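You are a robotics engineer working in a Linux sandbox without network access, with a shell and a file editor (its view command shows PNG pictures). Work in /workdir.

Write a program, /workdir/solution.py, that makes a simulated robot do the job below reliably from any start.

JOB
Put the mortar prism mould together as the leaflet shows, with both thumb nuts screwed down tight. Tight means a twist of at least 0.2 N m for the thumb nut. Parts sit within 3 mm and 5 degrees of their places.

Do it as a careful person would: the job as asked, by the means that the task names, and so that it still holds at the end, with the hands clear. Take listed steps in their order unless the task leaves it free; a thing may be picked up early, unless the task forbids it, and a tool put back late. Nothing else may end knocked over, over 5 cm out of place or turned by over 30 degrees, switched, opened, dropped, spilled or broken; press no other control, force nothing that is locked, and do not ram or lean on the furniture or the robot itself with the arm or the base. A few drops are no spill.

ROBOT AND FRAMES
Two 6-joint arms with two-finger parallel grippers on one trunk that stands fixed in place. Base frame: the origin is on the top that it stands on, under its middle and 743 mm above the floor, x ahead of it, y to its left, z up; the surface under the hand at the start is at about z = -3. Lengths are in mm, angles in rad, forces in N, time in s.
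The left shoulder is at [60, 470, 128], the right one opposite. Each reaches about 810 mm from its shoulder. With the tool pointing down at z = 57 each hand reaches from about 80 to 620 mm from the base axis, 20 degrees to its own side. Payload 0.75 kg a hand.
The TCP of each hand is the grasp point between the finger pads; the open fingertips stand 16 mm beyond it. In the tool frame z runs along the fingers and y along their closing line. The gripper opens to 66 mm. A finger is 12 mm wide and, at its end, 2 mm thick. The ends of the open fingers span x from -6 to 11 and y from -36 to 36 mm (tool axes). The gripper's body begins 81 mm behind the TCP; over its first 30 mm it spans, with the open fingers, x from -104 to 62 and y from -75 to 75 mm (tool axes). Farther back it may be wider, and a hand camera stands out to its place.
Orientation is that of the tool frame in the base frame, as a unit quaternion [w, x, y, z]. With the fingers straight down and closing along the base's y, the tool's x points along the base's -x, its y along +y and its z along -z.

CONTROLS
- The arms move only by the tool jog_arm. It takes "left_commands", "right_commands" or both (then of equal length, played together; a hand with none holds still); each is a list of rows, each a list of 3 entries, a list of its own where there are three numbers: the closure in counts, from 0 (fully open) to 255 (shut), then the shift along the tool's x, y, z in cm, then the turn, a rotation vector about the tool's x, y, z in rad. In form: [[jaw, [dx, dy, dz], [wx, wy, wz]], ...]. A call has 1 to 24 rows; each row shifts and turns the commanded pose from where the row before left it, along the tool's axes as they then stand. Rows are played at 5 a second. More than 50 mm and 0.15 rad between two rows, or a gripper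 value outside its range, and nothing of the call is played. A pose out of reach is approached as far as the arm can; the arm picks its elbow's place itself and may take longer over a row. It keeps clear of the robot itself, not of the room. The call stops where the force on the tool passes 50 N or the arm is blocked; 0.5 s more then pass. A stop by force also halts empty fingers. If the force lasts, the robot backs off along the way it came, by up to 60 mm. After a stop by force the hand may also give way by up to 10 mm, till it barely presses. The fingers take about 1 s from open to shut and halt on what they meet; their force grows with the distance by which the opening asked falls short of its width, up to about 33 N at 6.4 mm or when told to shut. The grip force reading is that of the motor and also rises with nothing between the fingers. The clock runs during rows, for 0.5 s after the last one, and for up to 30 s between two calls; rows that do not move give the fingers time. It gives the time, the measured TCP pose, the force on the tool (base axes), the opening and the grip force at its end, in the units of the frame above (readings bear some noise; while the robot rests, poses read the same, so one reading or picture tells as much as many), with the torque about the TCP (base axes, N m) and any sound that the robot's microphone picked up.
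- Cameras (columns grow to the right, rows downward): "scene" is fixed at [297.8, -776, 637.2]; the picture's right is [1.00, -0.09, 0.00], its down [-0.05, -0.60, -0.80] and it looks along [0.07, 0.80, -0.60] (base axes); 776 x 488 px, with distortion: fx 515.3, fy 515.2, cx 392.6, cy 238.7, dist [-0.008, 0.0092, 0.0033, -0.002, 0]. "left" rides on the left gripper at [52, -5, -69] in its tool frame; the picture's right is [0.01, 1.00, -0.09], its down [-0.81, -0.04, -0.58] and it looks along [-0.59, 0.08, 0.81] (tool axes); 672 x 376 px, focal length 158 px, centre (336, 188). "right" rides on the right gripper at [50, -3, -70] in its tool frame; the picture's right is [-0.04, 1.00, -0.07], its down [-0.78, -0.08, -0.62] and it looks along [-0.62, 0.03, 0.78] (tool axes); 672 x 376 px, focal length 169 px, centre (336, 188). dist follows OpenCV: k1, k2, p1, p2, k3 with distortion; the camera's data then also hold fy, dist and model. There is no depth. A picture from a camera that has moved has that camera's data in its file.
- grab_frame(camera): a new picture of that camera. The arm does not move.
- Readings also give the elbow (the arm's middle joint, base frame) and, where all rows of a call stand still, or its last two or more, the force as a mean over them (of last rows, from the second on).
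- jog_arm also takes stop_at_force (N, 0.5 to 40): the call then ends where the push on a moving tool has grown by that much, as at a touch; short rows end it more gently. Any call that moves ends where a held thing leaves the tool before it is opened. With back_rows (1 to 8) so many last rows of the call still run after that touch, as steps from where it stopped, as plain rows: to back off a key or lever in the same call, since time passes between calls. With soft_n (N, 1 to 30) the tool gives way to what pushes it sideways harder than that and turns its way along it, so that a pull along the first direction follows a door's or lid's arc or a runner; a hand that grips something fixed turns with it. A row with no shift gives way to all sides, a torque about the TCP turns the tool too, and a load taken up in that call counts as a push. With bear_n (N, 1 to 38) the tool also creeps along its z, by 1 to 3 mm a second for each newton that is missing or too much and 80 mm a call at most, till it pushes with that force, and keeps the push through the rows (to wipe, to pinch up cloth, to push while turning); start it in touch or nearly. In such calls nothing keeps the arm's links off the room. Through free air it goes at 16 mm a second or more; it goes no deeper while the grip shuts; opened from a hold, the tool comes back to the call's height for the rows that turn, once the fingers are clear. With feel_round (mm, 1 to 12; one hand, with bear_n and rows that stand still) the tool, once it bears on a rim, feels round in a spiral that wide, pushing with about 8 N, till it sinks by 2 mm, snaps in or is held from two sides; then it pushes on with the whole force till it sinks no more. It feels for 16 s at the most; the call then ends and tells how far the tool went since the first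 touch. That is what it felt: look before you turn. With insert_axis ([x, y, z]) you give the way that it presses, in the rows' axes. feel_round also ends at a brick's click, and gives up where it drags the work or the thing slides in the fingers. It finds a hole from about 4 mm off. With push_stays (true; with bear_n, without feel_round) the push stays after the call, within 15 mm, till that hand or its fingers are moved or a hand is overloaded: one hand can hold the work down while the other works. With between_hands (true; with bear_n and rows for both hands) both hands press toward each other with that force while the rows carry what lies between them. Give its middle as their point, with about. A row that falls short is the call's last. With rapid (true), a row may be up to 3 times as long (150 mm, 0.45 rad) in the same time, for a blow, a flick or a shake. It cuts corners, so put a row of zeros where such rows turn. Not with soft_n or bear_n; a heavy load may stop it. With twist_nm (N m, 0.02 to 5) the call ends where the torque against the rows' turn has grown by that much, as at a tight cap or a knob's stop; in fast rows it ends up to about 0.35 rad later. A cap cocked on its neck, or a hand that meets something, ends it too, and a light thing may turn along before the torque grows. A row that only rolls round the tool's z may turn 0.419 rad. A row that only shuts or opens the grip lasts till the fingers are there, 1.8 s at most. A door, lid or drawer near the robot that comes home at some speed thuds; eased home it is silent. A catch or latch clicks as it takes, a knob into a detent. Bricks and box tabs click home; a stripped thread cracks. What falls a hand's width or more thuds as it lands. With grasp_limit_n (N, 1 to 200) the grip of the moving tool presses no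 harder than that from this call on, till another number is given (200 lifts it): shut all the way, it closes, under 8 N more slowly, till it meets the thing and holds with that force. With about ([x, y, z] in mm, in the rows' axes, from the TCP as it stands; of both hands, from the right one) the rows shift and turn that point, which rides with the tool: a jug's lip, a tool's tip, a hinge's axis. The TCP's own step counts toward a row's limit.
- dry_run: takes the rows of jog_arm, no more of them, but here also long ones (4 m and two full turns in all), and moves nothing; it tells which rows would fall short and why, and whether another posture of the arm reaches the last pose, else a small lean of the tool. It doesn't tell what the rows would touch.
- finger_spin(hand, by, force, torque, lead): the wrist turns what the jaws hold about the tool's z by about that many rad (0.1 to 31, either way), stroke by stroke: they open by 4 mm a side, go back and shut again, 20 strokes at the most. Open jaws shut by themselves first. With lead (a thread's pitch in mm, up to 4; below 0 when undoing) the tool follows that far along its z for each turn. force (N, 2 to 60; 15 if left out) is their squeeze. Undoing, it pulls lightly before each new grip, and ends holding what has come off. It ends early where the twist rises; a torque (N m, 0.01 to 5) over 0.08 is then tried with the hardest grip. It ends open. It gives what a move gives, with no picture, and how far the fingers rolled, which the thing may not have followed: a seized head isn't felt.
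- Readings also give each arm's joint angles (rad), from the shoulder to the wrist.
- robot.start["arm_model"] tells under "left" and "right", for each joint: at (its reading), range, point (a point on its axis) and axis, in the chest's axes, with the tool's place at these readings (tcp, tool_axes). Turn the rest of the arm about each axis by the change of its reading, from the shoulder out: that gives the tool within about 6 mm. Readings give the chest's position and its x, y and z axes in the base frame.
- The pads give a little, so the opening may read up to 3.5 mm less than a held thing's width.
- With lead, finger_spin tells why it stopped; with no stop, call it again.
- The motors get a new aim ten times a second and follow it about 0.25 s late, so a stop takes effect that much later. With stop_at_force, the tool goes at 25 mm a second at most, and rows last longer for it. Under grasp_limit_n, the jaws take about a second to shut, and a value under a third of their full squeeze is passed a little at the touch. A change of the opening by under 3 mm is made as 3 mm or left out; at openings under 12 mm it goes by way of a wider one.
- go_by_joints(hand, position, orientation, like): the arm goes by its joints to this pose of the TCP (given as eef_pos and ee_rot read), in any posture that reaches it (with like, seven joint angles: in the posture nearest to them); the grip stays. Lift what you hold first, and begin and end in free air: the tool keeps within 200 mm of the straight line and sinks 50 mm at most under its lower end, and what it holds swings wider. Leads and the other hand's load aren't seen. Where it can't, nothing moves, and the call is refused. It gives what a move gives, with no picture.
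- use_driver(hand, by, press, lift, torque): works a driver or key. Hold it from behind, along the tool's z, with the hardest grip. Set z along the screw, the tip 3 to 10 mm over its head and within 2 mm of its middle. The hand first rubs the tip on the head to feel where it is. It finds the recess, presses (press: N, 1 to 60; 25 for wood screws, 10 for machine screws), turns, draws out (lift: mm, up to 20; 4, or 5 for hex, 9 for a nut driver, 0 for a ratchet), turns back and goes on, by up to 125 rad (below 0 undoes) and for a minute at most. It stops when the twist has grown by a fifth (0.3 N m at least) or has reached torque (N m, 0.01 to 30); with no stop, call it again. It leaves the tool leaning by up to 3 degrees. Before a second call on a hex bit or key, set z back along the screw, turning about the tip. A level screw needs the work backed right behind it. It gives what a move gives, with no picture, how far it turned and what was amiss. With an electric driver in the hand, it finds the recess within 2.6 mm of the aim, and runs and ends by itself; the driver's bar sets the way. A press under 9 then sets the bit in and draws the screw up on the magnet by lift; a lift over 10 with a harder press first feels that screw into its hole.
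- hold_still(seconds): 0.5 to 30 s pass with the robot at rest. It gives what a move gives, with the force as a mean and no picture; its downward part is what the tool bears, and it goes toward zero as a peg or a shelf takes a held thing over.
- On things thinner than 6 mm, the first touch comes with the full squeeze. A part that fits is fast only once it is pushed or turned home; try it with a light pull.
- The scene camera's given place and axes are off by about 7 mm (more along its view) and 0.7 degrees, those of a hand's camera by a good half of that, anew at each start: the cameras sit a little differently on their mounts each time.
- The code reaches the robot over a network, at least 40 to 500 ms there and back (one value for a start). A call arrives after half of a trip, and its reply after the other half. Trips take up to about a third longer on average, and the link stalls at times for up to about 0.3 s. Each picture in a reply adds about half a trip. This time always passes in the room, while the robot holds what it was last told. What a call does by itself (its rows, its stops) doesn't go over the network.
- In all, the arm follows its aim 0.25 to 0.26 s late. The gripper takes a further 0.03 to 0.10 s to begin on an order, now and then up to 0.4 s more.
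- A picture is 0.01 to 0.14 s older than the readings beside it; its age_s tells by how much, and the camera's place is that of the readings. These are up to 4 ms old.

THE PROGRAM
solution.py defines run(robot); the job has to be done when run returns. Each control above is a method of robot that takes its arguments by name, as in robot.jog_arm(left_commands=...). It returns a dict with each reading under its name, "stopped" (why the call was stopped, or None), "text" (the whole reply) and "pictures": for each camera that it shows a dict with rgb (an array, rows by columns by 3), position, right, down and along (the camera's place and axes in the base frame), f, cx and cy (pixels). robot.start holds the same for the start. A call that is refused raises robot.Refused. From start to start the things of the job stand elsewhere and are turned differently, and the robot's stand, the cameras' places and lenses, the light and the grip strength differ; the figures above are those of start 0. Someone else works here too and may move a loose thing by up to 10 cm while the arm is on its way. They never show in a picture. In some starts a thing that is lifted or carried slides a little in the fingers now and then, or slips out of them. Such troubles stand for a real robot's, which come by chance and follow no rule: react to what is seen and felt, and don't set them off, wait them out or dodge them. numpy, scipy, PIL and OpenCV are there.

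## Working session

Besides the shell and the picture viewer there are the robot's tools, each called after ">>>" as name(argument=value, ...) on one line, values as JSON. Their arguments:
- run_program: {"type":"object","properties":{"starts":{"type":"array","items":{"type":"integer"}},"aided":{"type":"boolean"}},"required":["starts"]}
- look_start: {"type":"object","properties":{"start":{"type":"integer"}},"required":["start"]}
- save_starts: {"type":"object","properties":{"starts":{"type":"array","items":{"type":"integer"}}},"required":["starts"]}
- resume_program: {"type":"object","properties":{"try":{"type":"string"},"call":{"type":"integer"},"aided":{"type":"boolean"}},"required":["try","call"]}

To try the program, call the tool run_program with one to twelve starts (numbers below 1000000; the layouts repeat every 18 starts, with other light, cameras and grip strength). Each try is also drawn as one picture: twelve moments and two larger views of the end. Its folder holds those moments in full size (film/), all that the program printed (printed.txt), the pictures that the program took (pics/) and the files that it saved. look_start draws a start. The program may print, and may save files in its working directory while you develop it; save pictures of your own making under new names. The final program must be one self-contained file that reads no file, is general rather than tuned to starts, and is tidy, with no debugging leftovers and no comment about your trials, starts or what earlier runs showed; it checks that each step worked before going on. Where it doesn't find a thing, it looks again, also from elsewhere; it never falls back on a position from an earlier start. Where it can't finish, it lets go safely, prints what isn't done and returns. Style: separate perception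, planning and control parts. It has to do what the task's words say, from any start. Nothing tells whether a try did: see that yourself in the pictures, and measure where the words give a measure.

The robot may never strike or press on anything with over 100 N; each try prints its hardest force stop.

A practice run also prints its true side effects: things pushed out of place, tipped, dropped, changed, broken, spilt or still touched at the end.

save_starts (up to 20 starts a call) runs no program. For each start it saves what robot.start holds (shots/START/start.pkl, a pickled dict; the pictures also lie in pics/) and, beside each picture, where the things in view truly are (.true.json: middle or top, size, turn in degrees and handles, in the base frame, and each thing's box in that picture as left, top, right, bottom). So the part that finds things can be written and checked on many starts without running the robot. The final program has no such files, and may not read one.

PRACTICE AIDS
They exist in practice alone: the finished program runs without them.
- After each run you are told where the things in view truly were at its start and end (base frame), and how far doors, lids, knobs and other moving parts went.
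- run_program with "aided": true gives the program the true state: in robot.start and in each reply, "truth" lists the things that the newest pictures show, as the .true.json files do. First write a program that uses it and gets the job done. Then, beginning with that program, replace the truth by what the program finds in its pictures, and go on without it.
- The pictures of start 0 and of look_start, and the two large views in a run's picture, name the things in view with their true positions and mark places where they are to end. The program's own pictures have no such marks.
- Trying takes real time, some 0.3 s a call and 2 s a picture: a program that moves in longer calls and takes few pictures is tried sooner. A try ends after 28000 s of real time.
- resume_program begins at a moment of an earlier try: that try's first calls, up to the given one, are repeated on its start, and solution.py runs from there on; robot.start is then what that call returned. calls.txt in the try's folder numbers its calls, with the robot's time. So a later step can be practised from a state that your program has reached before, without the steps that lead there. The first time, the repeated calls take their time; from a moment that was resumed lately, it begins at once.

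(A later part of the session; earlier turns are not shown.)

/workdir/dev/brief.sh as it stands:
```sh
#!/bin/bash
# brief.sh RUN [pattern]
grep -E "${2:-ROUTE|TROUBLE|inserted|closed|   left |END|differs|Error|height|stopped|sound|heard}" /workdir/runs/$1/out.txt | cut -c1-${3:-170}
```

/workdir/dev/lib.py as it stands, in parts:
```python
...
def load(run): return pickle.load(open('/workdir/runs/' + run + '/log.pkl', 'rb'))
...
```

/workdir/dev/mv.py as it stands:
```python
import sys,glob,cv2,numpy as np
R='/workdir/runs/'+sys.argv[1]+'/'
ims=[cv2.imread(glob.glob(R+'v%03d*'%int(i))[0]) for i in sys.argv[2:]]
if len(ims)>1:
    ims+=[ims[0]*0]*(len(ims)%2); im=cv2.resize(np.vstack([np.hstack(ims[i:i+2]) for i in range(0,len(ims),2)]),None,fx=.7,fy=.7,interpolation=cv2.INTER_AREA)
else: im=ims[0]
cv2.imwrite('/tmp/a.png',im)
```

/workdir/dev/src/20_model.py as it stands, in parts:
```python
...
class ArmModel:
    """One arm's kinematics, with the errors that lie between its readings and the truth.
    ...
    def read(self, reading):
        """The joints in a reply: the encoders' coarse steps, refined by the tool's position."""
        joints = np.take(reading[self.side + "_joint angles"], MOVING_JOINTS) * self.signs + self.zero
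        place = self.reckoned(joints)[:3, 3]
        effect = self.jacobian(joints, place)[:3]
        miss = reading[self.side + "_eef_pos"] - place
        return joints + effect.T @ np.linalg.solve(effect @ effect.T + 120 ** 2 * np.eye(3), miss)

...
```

```bash
cd /workdir/dev; P="ROUTE|TROUBLE|inserted|closed|   left |END|differs|DROP|MEET|  new "; ./brief.sh 025_start38 "$P" 130 | sed -n '9,120p'
```

```text
ROUTE end plate 45 [ 272.15 -389.58    9.62] [('right', (1, 10), array([163.,  18.,   4.]))]
   closed 10.6 10.787256355674721 [0.0 -0.1 -0.3 | -0.40 0.10 0.31]
TROUBLE 63 the right arm was stopped in row 5 (right hand): the held thing left the tool; the commanded pose is now the measured o
   truth differs 199 end plate [267.0, -391.0, 14.0] -160.0 0
     new end plate [ 275.41 -389.55    7.54] lean 0 novelty 1.00 0.85
ROUTE end plate 77 [ 275.5  -389.63    9.62] [('right', (1, 10), array([163.,  18.,   4.]))]
   closed 10.6 10.787256355674721 [0.5 0.2 -0.7 | -0.10 0.34 0.11]
DROP end plate topple 97 [ 150.91 -194.67   30.23]
TROUBLE 101 the end plate slipped out of the right hand
   truth differs 172 end plate [161.0, -222.0, 14.0] -75.0 0
     new end plate [ 156.4  -213.39    9.35] lean 0 novelty 1.00 0.89
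ROUTE end plate 117 [ 156.38 -213.25    9.62] [('right', (0, 20), array([164.,  18.,   4.]))]
   closed 10.6 10.787256355674721 [0.6 -0.1 0.7 | -0.22 -0.41 0.08]
   inserted 1.0
   left 0.84 [0.3 -0.2 0.0 | -0.02 -0.02 0.21] ([174.0, 21.0, 28.0], -172.0, 0)
ROUTE end plate 165 [ 336.8  -193.61    9.62] [('right', (1, 20), array([383.,  48.,   4.]))]
   closed 10.6 10.787256355674721 [-0.5 0.4 0.3 | 0.40 0.14 -0.04]
DROP end plate swing 193 [359.74  37.47 111.78]
TROUBLE 197 the end plate slipped out of the right hand
   truth differs 180 end plate [351.0, 37.0, 30.0] -105.0 90
     new end plate [349.64  36.19  15.39] lean 93 novelty 0.98 0.83
ROUTE end plate 210 [349.53  36.19  15.53] [('left', 'edgewise', array([368.,  41.,  36.]))]
   closed 6.2 4.925687833641426 [0.0 -1.3 0.8 | -0.10 -0.14 -0.34]
MEET 233 [-0.88  0.79  0.97 -0.68  1.12 -0.44] [340.0 -37.9 134.3 | -9.48 -154.90 56.51] (1, 20) [-25.19 -14.82  29.51]
   closed 10.6 10.787256355674721 [1.1 -0.6 0.7 | 0.19 0.13 -0.29]
   inserted 0.8
   left 0.78 [0.9 -1.3 0.1 | 0.23 0.08 0.08] ([278.0, -299.0, 14.0], 101.0, 0)
ROUTE end plate 270 [ 275.84 -313.37    9.62] [('right', (1, 20), array([382.,  48.,   4.]))]
   closed 10.6 10.787256355674721 [-0.2 0.1 1.1 | 0.01 0.43 0.19]
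   inserted 0.1
   left 0.88 [0.2 0.2 0.0 | 0.01 0.03 0.22] ([375.0, 48.0, 28.0], 8.0, 0)
ROUTE divider 326 [277.83 339.22  20.77] [('left', (0, 10), array([262., 107.,   4.]))]
   closed 9.7 9.457320640591536 [0.1 -0.1 -0.0 | -0.17 0.30 0.41]
DROP divider topple 351 [ 270.32 -125.2    56.46]
TROUBLE 355 the divider slipped out of the left hand
   truth differs 365 mould divider [287.0, -162.0, -1.0] -169.0 90
     new divider [ 285.74 -164.5    -5.38] lean 92 novelty 1.00 0.83
ROUTE divider 373 [279.37 293.65  20.4 ] [('left', (0, 10), array([263., 106.,   4.]))]
   closed 9.7 9.457320640591536 [0.3 0.1 0.5 | 0.10 0.17 0.09]
   inserted 1.5
   left 0.78 [1.3 -0.7 0.0 | 0.59 0.00 -0.04] ([263.0, 108.0, 28.0], 8.0, 0)
ROUTE divider 429 [281.03 245.36  20.07] [('left', (0, 10), array([268.,  58.,   4.]))]
   closed 9.7 9.457320640591536 [-1.2 -1.0 -1.2 | 0.13 0.10 0.24]
DROP divider swing 449 [287.76 220.05 110.18]
TROUBLE 453 the divider slipped out of the left hand
   truth differs 74 mould divider [297.0, 273.0, 18.0] -36.0 90
     new divider [295.81 273.65  18.08] lean 99 novelty 0.98 0.79
ROUTE divider 464 [282.16 202.38  19.86] [('left', (0, 10), array([269.,  58.,   4.]))]
   closed 9.7 9.457320640591536 [-0.1 0.3 -0.5 | 0.45 0.10 -0.19]
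   inserted 1.1
   left 0.78 [-0.5 -0.4 -0.0 | 0.75 0.00 -0.03] ([271.0, 60.0, 28.0], -172.0, 0)
ROUTE divider 517 [294.86 272.52  15.55] [('left', 'edgewise', array([283., 257.,  14.]))]
   closed 39.3 39.40550266913141 [-0.3 0.7 -0.1 | 0.02 0.38 0.04]
MEET 537 [-0.94  0.15  1.64 -0.48  0.64  2.61] [295.2 59.9 225.7 | 133.74 -1.10 12.47] (0, 20) [-14.82   0.    29.51]
TROUBLE 574 the fingers missed the divider
   truth differs 189 mould divider [305.0, 49.0, 209.0] 160.0 47
MEET 584 [-1.27  0.65  1.21  1.12  0.71  0.71] [355.1 -62.9 177.0 | 123.94 37.63 49.36] (0, 10) [-14.95   0.    30.02]
   closed 9.7 9.457320640591536 [-0.7 -0.3 0.7 | -0.21 0.28 0.01]
DROP divider swing 605 [344.02 -50.77 133.74]
TROUBLE 609 the divider slipped out of the right hand
   truth differs 113 mould divider [306.0, -54.0, 13.0] -61.0 90
     new divider [302.79 -54.97  13.56] lean 105 novelty 0.94 0.87
ROUTE divider 620 [ 284.44 -162.41   -3.74] [('right', 'edgewise', array([ 281., -143.,   -4.]))]
   closed 39.2 39.40550266913141 [0.6 -0.3 1.1 | -0.18 -0.07 0.07]
MEET 642 [ 1.34  0.47  1.47 -0.85  0.77  2.46] [277.6 7.8 151.6 | 42.02 136.26 45.47] (0, 10) [26.95  0.   30.02]
   closed 9.7 9.457320640591536 [-0.4 0.2 1.8 | 0.08 -0.23 -0.06]
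   inserted -83.1
   left 0.31 [-0.5 -0.7 0.2 | -0.85 -0.80 0.32] ([284.0, -5.0, 33.0], -10.0, 90)
TROUBLE 718 the divider didn't stay where it was put
   truth differs 59 mould divider [284.0, -5.0, 33.0] -10.0 90
     new divider [281.28  -8.06  29.34] lean 99 novelty 0.92 0.77
     new divider [300.78 -52.89   8.3 ] lean 90 novelty 0.98 0.77
ROUTE divider 730 [281.37  -5.48  28.22] [('left', 'edgewise', array([285.,  14.,  26.]))]
   closed 39.8 39.40550266913141 [-0.5 0.7 -0.2 | 0.10 0.29 -0.14]
MEET 757 [-0.84  0.66  1.03 -0.5   0.79  2.21] [418.6 -24.8 192.2 | 131.05 28.46 -1.41] (0, 30) [26.6   0.   29.04]
   closed 9.7 9.457320640591536 [0.0 0.1 0.3 | -0.05 0.75 -0.24]
   inserted -149.0
   left 0.15 [-0.2 0.3 -0.0 | 0.72 -0.67 -1.31] ([444.0, -61.0, -1.0], 17.0, 90)
TROUBLE 839 the divider didn't stay where it was put
   truth differs 144 mould divider [444.0, -61.0, -1.0] 17.0 90
     new divider [441.45 -62.21   1.8 ] lean 108 novelty 0.99 0.78
ROUTE divider 856 [300.31 -52.86   7.8 ] [('right', 'edgewise', array([283., -62.,   7.]))]
   closed 39.3 39.40550266913141 [-1.3 -1.8 -1.1 | -0.44 0.73 0.02]
MEET 877 [ 0.9   0.57  1.11  0.96  1.18 -2.47] [271.3 32.6 234.5 | -128.13 1.30 32.69] (0, 20) [26.82  0.   29.51]
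   closed 9.7 9.457320640591536 [0.7 0.5 0.7 | -0.27 0.18 0.06]
   inserted 6.3
   left 0.68 [-2.0 0.3 0.2 | -0.01 0.00 0.35] ([125.0, -107.0, 14.0], -18.0, 0)
ROUTE divider 924 [ 122.2  -108.37    9.62] [('right', (0, 10), array([282., -42.,   4.]))]
   closed 9.7 9.457320640591536 [-0.5 -0.0 0.5 | 0.10 0.24 0.31]
   inserted 0.1
   left 0.83 [-1.0 -0.2 -0.0 | 0.51 0.00 0.04] ([285.0, -39.0, 28.0], 8.0, 0)
ROUTE divider 982 [441.77 -63.94  -4.67] [('right', 'edgewise', array([447., -82.,  -9.]))]
   closed 39.6 39.40550266913141 [-4.1 2.3 -4.2 | 0.02 0.71 0.24]
MEET 1005 [0.97 0.62 1.14 0.7  1.02 0.47] [279.3 43.4 171.8 | 20.30 -158.27 -60.68] (0, 20) [-26.82   0.    29.51]
TROUBLE 1024 the left arm was stopped in row 1 (left hand): the arm was blocked (hand on the other arm); the commanded pose is now
   truth differs 124 mould divider [295.0, 39.0, 144.0] 24.0 62
MEET 1035 [0.95 0.67 1.08 0.59 0.9  0.56] [327.6 51.8 160.6 | 12.63 -166.74 -62.87] (0, 20) [-26.82   0.    29.51]
TROUBLE 1053 the left arm was stopped in row 1 (left hand): the arm was blocked (hand on the other arm); the commanded pose is now
   truth differs 124 mould divider [355.0, 28.0, 109.0] 15.0 66
MEET 1064 [0.8  0.35 1.52 1.01 1.07 0.27] [272.2 -44.7 206.5 | 8.86 -146.63 -70.60] (0, 20) [-26.82   0.    29.51]
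TROUBLE 1087 the fingers don't get down to the divider
   truth differs 135 mould divider [294.0, -61.0, 157.0] 21.0 55
TROUBLE 1095 the right arm was stopped in row 8 (right hand): the held thing left the tool; the commanded pose is now the measured
     new divider [ 268.36 -106.95    9.83] lean 0 novelty 0.92 0.92
ROUTE divider 1106 [ 268.37 -106.91    9.62] [('right', (0, 10), array([275.,   8.,   4.]))]
   closed 9.7 9.457320640591536 [0.5 1.5 -0.4 | 0.03 -0.25 -0.31]
   inserted 0.1
   left 0.84 [0.4 0.2 -0.0 | -0.40 0.00 0.02] ([278.0, 9.0, 28.0], -172.0, 180)
END True [] 1177 1629.4 real 1563
```

```bash
cd /workdir/dev; cat > tj.py <<'EOF'
exec(open('lib.py').read())
run,side,a,b=sys.argv[1],sys.argv[2],int(sys.argv[3]),int(sys.argv[4])
st,log=load(run); m=ArmModel(st,side); np.set_printoptions(precision=2)
for i in range(a-1,b):
    n,k,r=log[i]
    if n=='jog_arm' and side+'_commands' in k:
        print(i+1,len(k[side+'_commands']),k[side+'_commands'][0][0],'t%.1f'%r['t'],np.round(r[side+'_eef_pos']),m.read(r),r[side+'_gripper_width'],np.round(r[side+'_ft_force']),(r['stopped'] or '')[:60])
EOF
python3 tj.py 025_start41 right 66 90; sed -n '/TROUBLE 84/,/TROUBLE 111/p' ../runs/025_start41/out.txt | sed -n '3,6p;25,27p'; sed -n '/ROUTE end plate 214/,/TROUBLE 265/p' ../runs/025_start41/out.txt | head -12
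```

```text
66 24 255 t147.6 [ 162. -226.   48.] [ 0.98 -0.17  2.59  1.26  0.27  2.72] 11.2 [ 2.  6. -4.] 
67 5 255 t149.2 [ 169. -239.   39.] [ 0.97 -0.17  2.63  1.37  0.21  2.78] 11.2 [ 3.  6. -4.] 
68 5 0 t151.4 [ 171. -240.   42.] [ 0.97 -0.19  2.63  1.34  0.21  2.81] 66.0 [ 2.  1. -2.] 
69 3 0 t152.4 [ 170. -243.   48.] [ 0.97 -0.23  2.63  1.09  0.22  3.04] 66.0 [-1.  2. -6.] 
70 3 0 t153.6 [ 171. -243.   32.] [ 0.96 -0.15  2.66  1.63  0.2   2.85] 66.0 [-1.  2.  1.] 
71 2 255 t155.1 [ 173. -240.   36.] [ 0.96 -0.15  2.65  1.66  0.21  2.82] 11.2 [3. 4. 5.] 
73 5 255 t156.8 [ 175. -227.   34.] [ 0.95 -0.08  2.65  2.12  0.28  2.34] 11.4 [-6.  0. 17.] 
74 2 255 t157.8 [ 174. -222.   41.] [ 0.94 -0.08  2.68  2.29  0.37  2.15] 11.2 [ 5.  5. -7.] 
75 7 255 t159.4 [ 184. -257.   82.] [ 0.86 -0.45  2.71  1.38  0.23  3.04] 11.2 [ 5.  6. -6.] 
76 24 255 t162.2 [ 184. -253.   76.] [ 0.86 -0.4   2.71  1.57  0.24  3.04] 11.2 [-2. -4. -4.] 
77 24 255 t163.8 [ 180. -257.   74.] [ 1.1  -0.44  2.72  2.18 -0.05  3.05] 11.2 [ 9.  3. -6.] 
78 5 255 t165.4 [ 178. -257.   74.] [ 1.08 -0.45  2.73  2.23 -0.02  3.05] 11.2 [ 7.  4. -3.] 
80 19 255 t169.9 [ 174. -240.   89.] [ 1.18 -0.43  2.65  2.46 -0.14  1.43] 11.2 [-4. -8. -7.] 
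82 16 255 t173.9 [ 152. -226.   92.] [ 1.4  -0.41  2.64  1.93 -0.26  0.89] 11.2 [ 2. -2. -4.] 
84 18 255 t178.0 [ 145. -239.   77.] [ 1.45 -0.41  2.72  1.64 -0.29 -0.15] 0.0 [ 0. -0. -1.] stopped in row 15 (right hand): the held thing left the tool
86 5 255 t179.7 [ 145. -239.   77.] [ 1.45 -0.41  2.72  1.64 -0.29 -0.15] 0.0 [ 1. -1. -2.] 
87 18 255 t182.6 [  24. -266.   48.] [ 1.45 -0.44  2.71  0.8   0.43 -0.76] 0.0 [-6.  2. -4.] 
88 18 255 t183.4 [  24. -266.   48.] [ 1.45 -0.44  2.71  0.8   0.43 -0.76] 0.0 [-5.  1. -5.] 
89 2 255 t184.4 [  29. -253.   62.] [ 1.31 -0.42  2.7   1.06  0.52 -0.96] 0.0 [-4. -6. -1.] 
90 2 255 t185.4 [  66. -241.   68.] [ 1.19 -0.42  2.69  1.1   0.47 -1.03] 0.0 [-3. -2. -1.] 
   #87 jog_arm None ["right hand out of reach, approached as far as the arm can: row 12 (row 12: the arm would meet the robot's body; short by 11.0 mm and 0.105 rad)"]
       nudge [0.0 0.0 0.0 | 0.00 0.00 0.00] rise 5.0 stir 0.0 z 44.0 press -17.3 [0.  0.4 0.1] [   2.  -10.  -11. -512.  428. -370.]
   #88 jog_arm None ["right hand out of reach, approached as far as the arm can: row 1 (row 1: the arm would meet the robot's body; short by 10.0 mm and 0.14 rad)"]
       nudge [121.1 24.6 0.0 | 14.84 32.13 -85.62] rise 5.0 stir 0.0 z 44.0 press -18.2 [0.  0.2 0. ] [ -94.  -44.   31. -975. -482. 2172.]
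       nudge [17.1 41.4 0.0 | 23.25 27.20 -69.13] rise 5.0 stir 0.0 z 30.5 press -12.8 [0. 0. 0.] [  51. -395.  565.  452. -194. 1043.]
   #101 jog_arm None ["right hand out of reach, approached as far as the arm can: row 1 (row 1: the arm would meet the robot's body; short by 16.0 mm and 0.035 rad)"]
       nudge [17.1 41.4 0.0 | 23.25 27.20 -69.13] rise 5.0 stir 0.0 z 30.5 press -12.9 [0. 0. 0.] [  28. -406.  607.  451. -195. 1044.]
ROUTE end plate 214 [ 382.16 -230.95   10.84] [('right', (0, 10), array([ 234., -122.,    4.]))]
       swung right [ 1.84  0.01  1.73 -0.03  1.3  -2.11] [-32.5 -146.9 178.5 | 161.34 78.56 4.49]
       swung right [ 0.7   0.5   1.4  -0.1   1.39 -0.58] [374.3 -157.4 122.5 | 111.26 -129.36 18.68]
  [035] pick 0.87 [-0.8 -0.3 0.0 | -0.06 -0.07 0.16] [-0.1 -0.1 0.3 | -0.24 -0.18 -0.05]
       nudge [-0.0 -74.2 -0.0 | 0.73 0.28 0.95] rise -14.0 stir 0.0 z 147.3 press -4.7 [0.8 0.6 0.7] [-174. -159.  311.   91. -181.    9.]
       nudge [3.7 7.5 -0.0 | 23.83 -0.83 1.53] rise -14.0 stir 0.0 z 155.1 press -5.8 [0.8 0.9 0.9] [-176. -155.  298.   97. -176.    2.]
       nudge [14.7 25.4 -0.0 | 25.68 -3.34 1.81] rise -14.0 stir 0.0 z 155.1 press -3.0 [0.7 0.9 0.9] [-188. -154.  301.   97. -186.   -6.]
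       nudge [14.9 19.1 -0.0 | 18.71 -2.10 2.42] rise -14.0 stir 0.0 z 154.7 press -4.0 [0.8 1.  1. ] [-193. -148.  291.   94. -181.  -30.]
       nudge [14.4 25.8 -0.0 | 15.80 -1.28 3.24] rise -14.0 stir 0.0 z 151.0 press -4.8 [0.8 1.  1. ] [-197. -145.  291.   95. -178.  -42.]
       nudge [11.8 23.6 -0.0 | 10.27 -1.37 2.43] rise -14.0 stir 0.0 z 144.7 press -4.3 [0.9 1.  1. ] [-195. -135.  285.   93. -173.  -51.]
       nudge [13.0 24.8 -0.0 | 7.93 -2.25 1.71] rise -14.0 stir 0.0 z 137.5 press -4.0 [1.  0.4 1. ] [-190. -124.  277.   91. -172.  -50.]
       nudge [13.3 25.0 -0.0 | 6.71 -2.87 0.98] rise -14.0 stir 0.0 z 133.3 press -2.5 [1.  0.2 1. ] [-190. -108.  277.   91. -170.  -51.]
```

```bash
cd /workdir/dev; sed -n '/MEET 642/,/TROUBLE 718/p;/MEET 757/,/TROUBLE 839/p;/MEET 537/,/TROUBLE 574/p;/ROUTE divider 982/,/TROUBLE 1024/p' ../runs/025_start38/out.txt | grep -vE "nudge|ins h|swung" | cut -c1-150
```

```text
MEET 537 [-0.94  0.15  1.64 -0.48  0.64  2.61] [295.2 59.9 225.7 | 133.74 -1.10 12.47] (0, 20) [-14.82   0.    29.51]
  [084] load 0.64 [-0.0 0.0 -1.1 | 0.43 1.48 0.12] 39.3
  [085] pick 0.68 [-1.2 -1.1 -1.1 | -0.36 -3.44 -5.19] [-0.0 0.2 -0.1 | -0.02 0.02 -0.01]
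  [086] pick 0.67 [0.4 -4.5 -0.4 | 1.62 1.64 0.71] [0.3 0.2 0.7 | 0.13 -0.00 0.07]
TROUBLE 574 the fingers missed the divider
MEET 642 [ 1.34  0.47  1.47 -0.85  0.77  2.46] [277.6 7.8 151.6 | 42.02 136.26 45.47] (0, 10) [26.95  0.   30.02]
  [102] load 0.63 [-0.5 -0.2 0.8 | 0.48 -0.09 0.26] 39.2
  [103] pick 0.75 [0.9 1.6 -0.5 | -1.35 -2.28 4.70] [0.0 -0.2 0.1 | 0.02 0.02 0.00]
  [104] pick 0.69 [1.4 1.0 0.0 | -1.45 -1.17 3.47] [-0.2 -0.1 0.2 | 0.25 0.08 0.12]
   closed 9.7 9.457320640591536 [-0.4 0.2 1.8 | 0.08 -0.23 -0.06]
  [105] end 2.0
  [106] load 0.66 [-0.0 -0.4 -0.0 | -0.04 -0.00 0.13] 9.7
SAVED 674 t=960 real 929
DELIVER divider 674 []
  [107] load 0.62 [0.0 0.0 0.0 | 0.00 0.00 0.00] 9.7
  [108] load 0.65 [0.0 0.0 0.0 | -0.00 0.00 0.01] 9.7
   inserted -83.1
   left 0.31 [-0.5 -0.7 0.2 | -0.85 -0.80 0.32] ([284.0, -5.0, 33.0], -10.0, 90)
TROUBLE 718 the divider didn't stay where it was put
MEET 757 [-0.84  0.66  1.03 -0.5   0.79  2.21] [418.6 -24.8 192.2 | 131.05 28.46 -1.41] (0, 30) [26.6   0.   29.04]
  [116] load 0.71 [-0.8 -0.3 0.0 | 0.25 0.89 -0.22] 39.5
  [117] pick 0.69 [1.1 -2.0 -0.9 | -0.23 1.43 -0.55] [0.0 -0.2 0.1 | 0.02 0.01 0.01]
  [118] pick 0.68 [2.5 -1.8 -0.5 | -1.35 3.27 2.17] [-0.3 -0.1 0.2 | -0.16 -0.04 -0.22]
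   closed 9.7 9.457320640591536 [0.0 0.1 0.3 | -0.05 0.75 -0.24]
  [119] load 0.63 [0.0 0.0 0.0 | -0.01 0.00 0.54] 9.7
SAVED 776 t=1093 real 1065
DELIVER divider 776 []
  [120] load 0.58 [0.0 -0.1 0.0 | -0.01 0.00 -0.01] 9.7
  [121] load 0.60 [0.0 0.0 0.0 | 0.00 0.00 0.06] 9.7
   inserted -149.0
   left 0.15 [-0.2 0.3 -0.0 | 0.72 -0.67 -1.31] ([444.0, -61.0, -1.0], 17.0, 90)
TROUBLE 839 the divider didn't stay where it was put
ROUTE divider 982 [441.77 -63.94  -4.67] [('right', 'edgewise', array([447., -82.,  -9.]))]
  [146] pick 0.67 [-0.9 0.8 -0.1 | -0.07 0.14 0.19] [-0.1 -0.1 -0.2 | 0.01 -0.02 -0.00]
  [147] pick 0.63 [-1.0 0.7 -0.3 | -0.10 0.15 0.21] [-0.2 0.0 -0.7 | 0.07 -0.01 -0.01]
   closed 39.6 39.40550266913141 [-4.1 2.3 -4.2 | 0.02 0.71 0.24]
  [148] load 0.63 [-0.4 -0.2 1.9 | 0.23 -2.06 0.32] 39.6
SAVED 1005 t=1348 real 1309
MEET 1005 [0.97 0.62 1.14 0.7  1.02 0.47] [279.3 43.4 171.8 | 20.30 -158.27 -60.68] (0, 20) [-26.82   0.    29.51]
  [149] load 0.63 [0.6 0.1 -0.5 | -0.16 1.72 -0.60] 39.6
  [150] pick 0.71 [0.4 4.3 -1.7 | 1.78 -0.44 4.37] [0.2 -0.4 0.3 | 0.05 0.04 0.02]
  [151] pick 0.67 [-0.1 3.6 -1.9 | 1.77 -0.32 4.58] [-0.0 -0.5 0.4 | 0.08 0.29 -0.07]
   #1020 jog_arm stopped in row 1 (left hand): the arm was blocked (hand on the other arm); the commanded pose is now the measured one ['stops so far:
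   #1021 jog_arm None ['stops so far: 1']
   #1022 jog_arm None ['stops so far: 1']
   #1023 jog_arm None ['stops so far: 1']
   #1024 jog_arm None ['stops so far: 1']
TROUBLE 1024 the left arm was stopped in row 1 (left hand): the arm was blocked (hand on the other arm); the commanded pose is now the measured one
```

```bash
cd /workdir/dev; python3 tj.py 025_start38 right 566 572;  python3 tj.py 025_start38 left 535 540; grep -E "^   #(7[0-9]|8[0-4]) " ../runs/025_start41/out.txt | cut -c1-260;  sed -n '/MEET 537/,/TROUBLE 574/p' ../runs/025_start38/out.txt | tail -22 | cut -c1-140 | awk 'NR%3==1'; python3 mv.py 025_start38 84 85 86 104
cat ../runs/02[34]*/out.txt | grep -A1 swung | grep nudge | sed 's/.*\[//; s/\]//' | python3 -c "
import sys,numpy as np
a=np.array([[float(x) for x in l.split()] for l in sys.stdin]); print(len(a),abs(a).max(0),np.percentile(abs(a),95,0))"; cat ../runs/02[34]*/out.txt | grep nudge | sed 's/.*\[//; s/\]//' | python3 -c "
import sys,numpy as np
a=np.array([[float(x) for x in l.split()] for l in sys.stdin]); print(len(a),abs(a).max(0),np.percentile(abs(a),99.9,0))"
```

```text
566 1 141 t773.6 [322.  36. 225.] [0.85 0.59 1.12 0.94 1.04 0.76] 29.8 [  0. -22.  14.] 
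567 1 141 t774.4 [321.  36. 223.] [0.85 0.59 1.12 0.92 1.04 0.77] 30.1 [  1. -17.  18.] 
568 1 141 t775.1 [321.  36. 221.] [0.86 0.59 1.12 0.9  1.04 0.78] 30.4 [  2. -13.  21.] 
569 1 141 t775.9 [322.  37. 221.] [0.86 0.59 1.11 0.89 1.03 0.78] 29.3 [  0. -22.   9.] 
570 2 255 t777.2 [318.  41. 232.] [0.87 0.58 1.1  0.9  1.03 0.78] 0.0 [  2. -16.  13.] 
571 1 255 t778.0 [318.  41. 232.] [0.87 0.58 1.09 0.87 1.03 0.79] 0.0 [  1. -20.   8.] 
572 2 224 t779.2 [320.  40. 229.] [0.87 0.58 1.09 0.87 1.03 0.79] 7.3 [  3. -17.   9.] 
535 1 255 t733.1 [316. 259.  42.] [-0.72  0.6   1.54  0.06  1.49 -0.03] 39.3 [ -1.   2. -11.] 
536 5 255 t734.7 [314. 262. 101.] [-0.72  0.51  1.47  0.06  1.66 -0.03] 39.3 [  1.  -0. -10.] 
538 24 255 t744.3 [299.  79. 186.] [-0.9   0.22  1.6  -0.37  0.82  2.14] 39.3 [ 8. -9. -4.] 
539 9 255 t746.7 [294.  55. 225.] [-0.94  0.16  1.63 -0.47  0.65  2.6 ] 39.3 [ 7. -9. -4.] 
   #75 jog_arm None ['right hand out of reach, approached as far as the arm can: row 5 (row 5: joint 6 at its end (1 is at the shoulder); short by 7.0 mm and 0.017 rad)']
   #76 jog_arm None ['right hand out of reach, approached as far as the arm can: row 11 (row 11: joint 6 at its end (1 is at the shoulder); short by 3.0 mm and 0.052 rad)']
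   #77 jog_arm None ['right hand out of reach, approached as far as the arm can: row 5 (row 5: joint 6 at its end (1 is at the shoulder); short by 4.0 mm and 0.122 rad)']
   #84 jog_arm stopped in row 15 (right hand): the held thing left the tool; the commanded pose is now the measured one ['stopped in row 15 (right hand): the held thing left the tool; the commanded pose is now the measured one']
       nudge [-1.3 1.0 -0.0 | -1.94 -1.32 -0.11] rise 0.0 stir 0.0 z 226.6 press 0.1 [0.  0.6 0.6] [33.  9. 12.  7. -9. -4.]
       nudge [-0.5 0.4 -0.0 | -2.06 -2.60 0.01] rise 0.0 stir 0.0 z 225.7 press -0.6 [0.  0.3 0.2] [63.  5.  8. 16. -8. -8.]
       nudge [0.0 0.1 -0.0 | -2.17 -2.83 -0.03] rise -5.1 stir 0.0 z 225.2 press 2.4 [0.  0.  0.1] [ 93.   1.  19.  20. -11. -12.]
       nudge [0.6 -0.2 -0.0 | -1.93 -2.76 0.04] rise -4.5 stir 0.0 z 224.5 press -0.6 [0.2 0.6 0. ] [115.  -7.  13.  20.  -9. -14.]
       nudge [1.9 -0.4 -0.0 | -1.15 -1.00 -0.28] rise 0.0 stir 0.0 z 222.5 press 0.4 [0.8 0.1 0.1] [116.   3.  12.  15. -12. -16.]
       nudge [2.2 -1.2 -0.0 | 0.00 1.27 -0.39] rise -2.6 stir 0.0 z 220.9 press 5.7 [0.1 0.1 0.1] [102.  17.  23.   6. -16. -10.]
       nudge [2.8 -2.2 -0.0 | 1.04 2.09 -0.28] rise 0.0 stir 0.0 z 217.2 press 13.5 [0. 0. 0.] [ 64.  28.  35. -20. -14.  -4.]
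TROUBLE 574 the fingers missed the divider
141 [15. 58. 59. 30. 38. 43.] [11. 32. 22. 21. 17. 26.]
6586 [56. 78. 74. 44. 38. 50.] [43.415 57.415 55.075 33.    32.415 43.   ]
```

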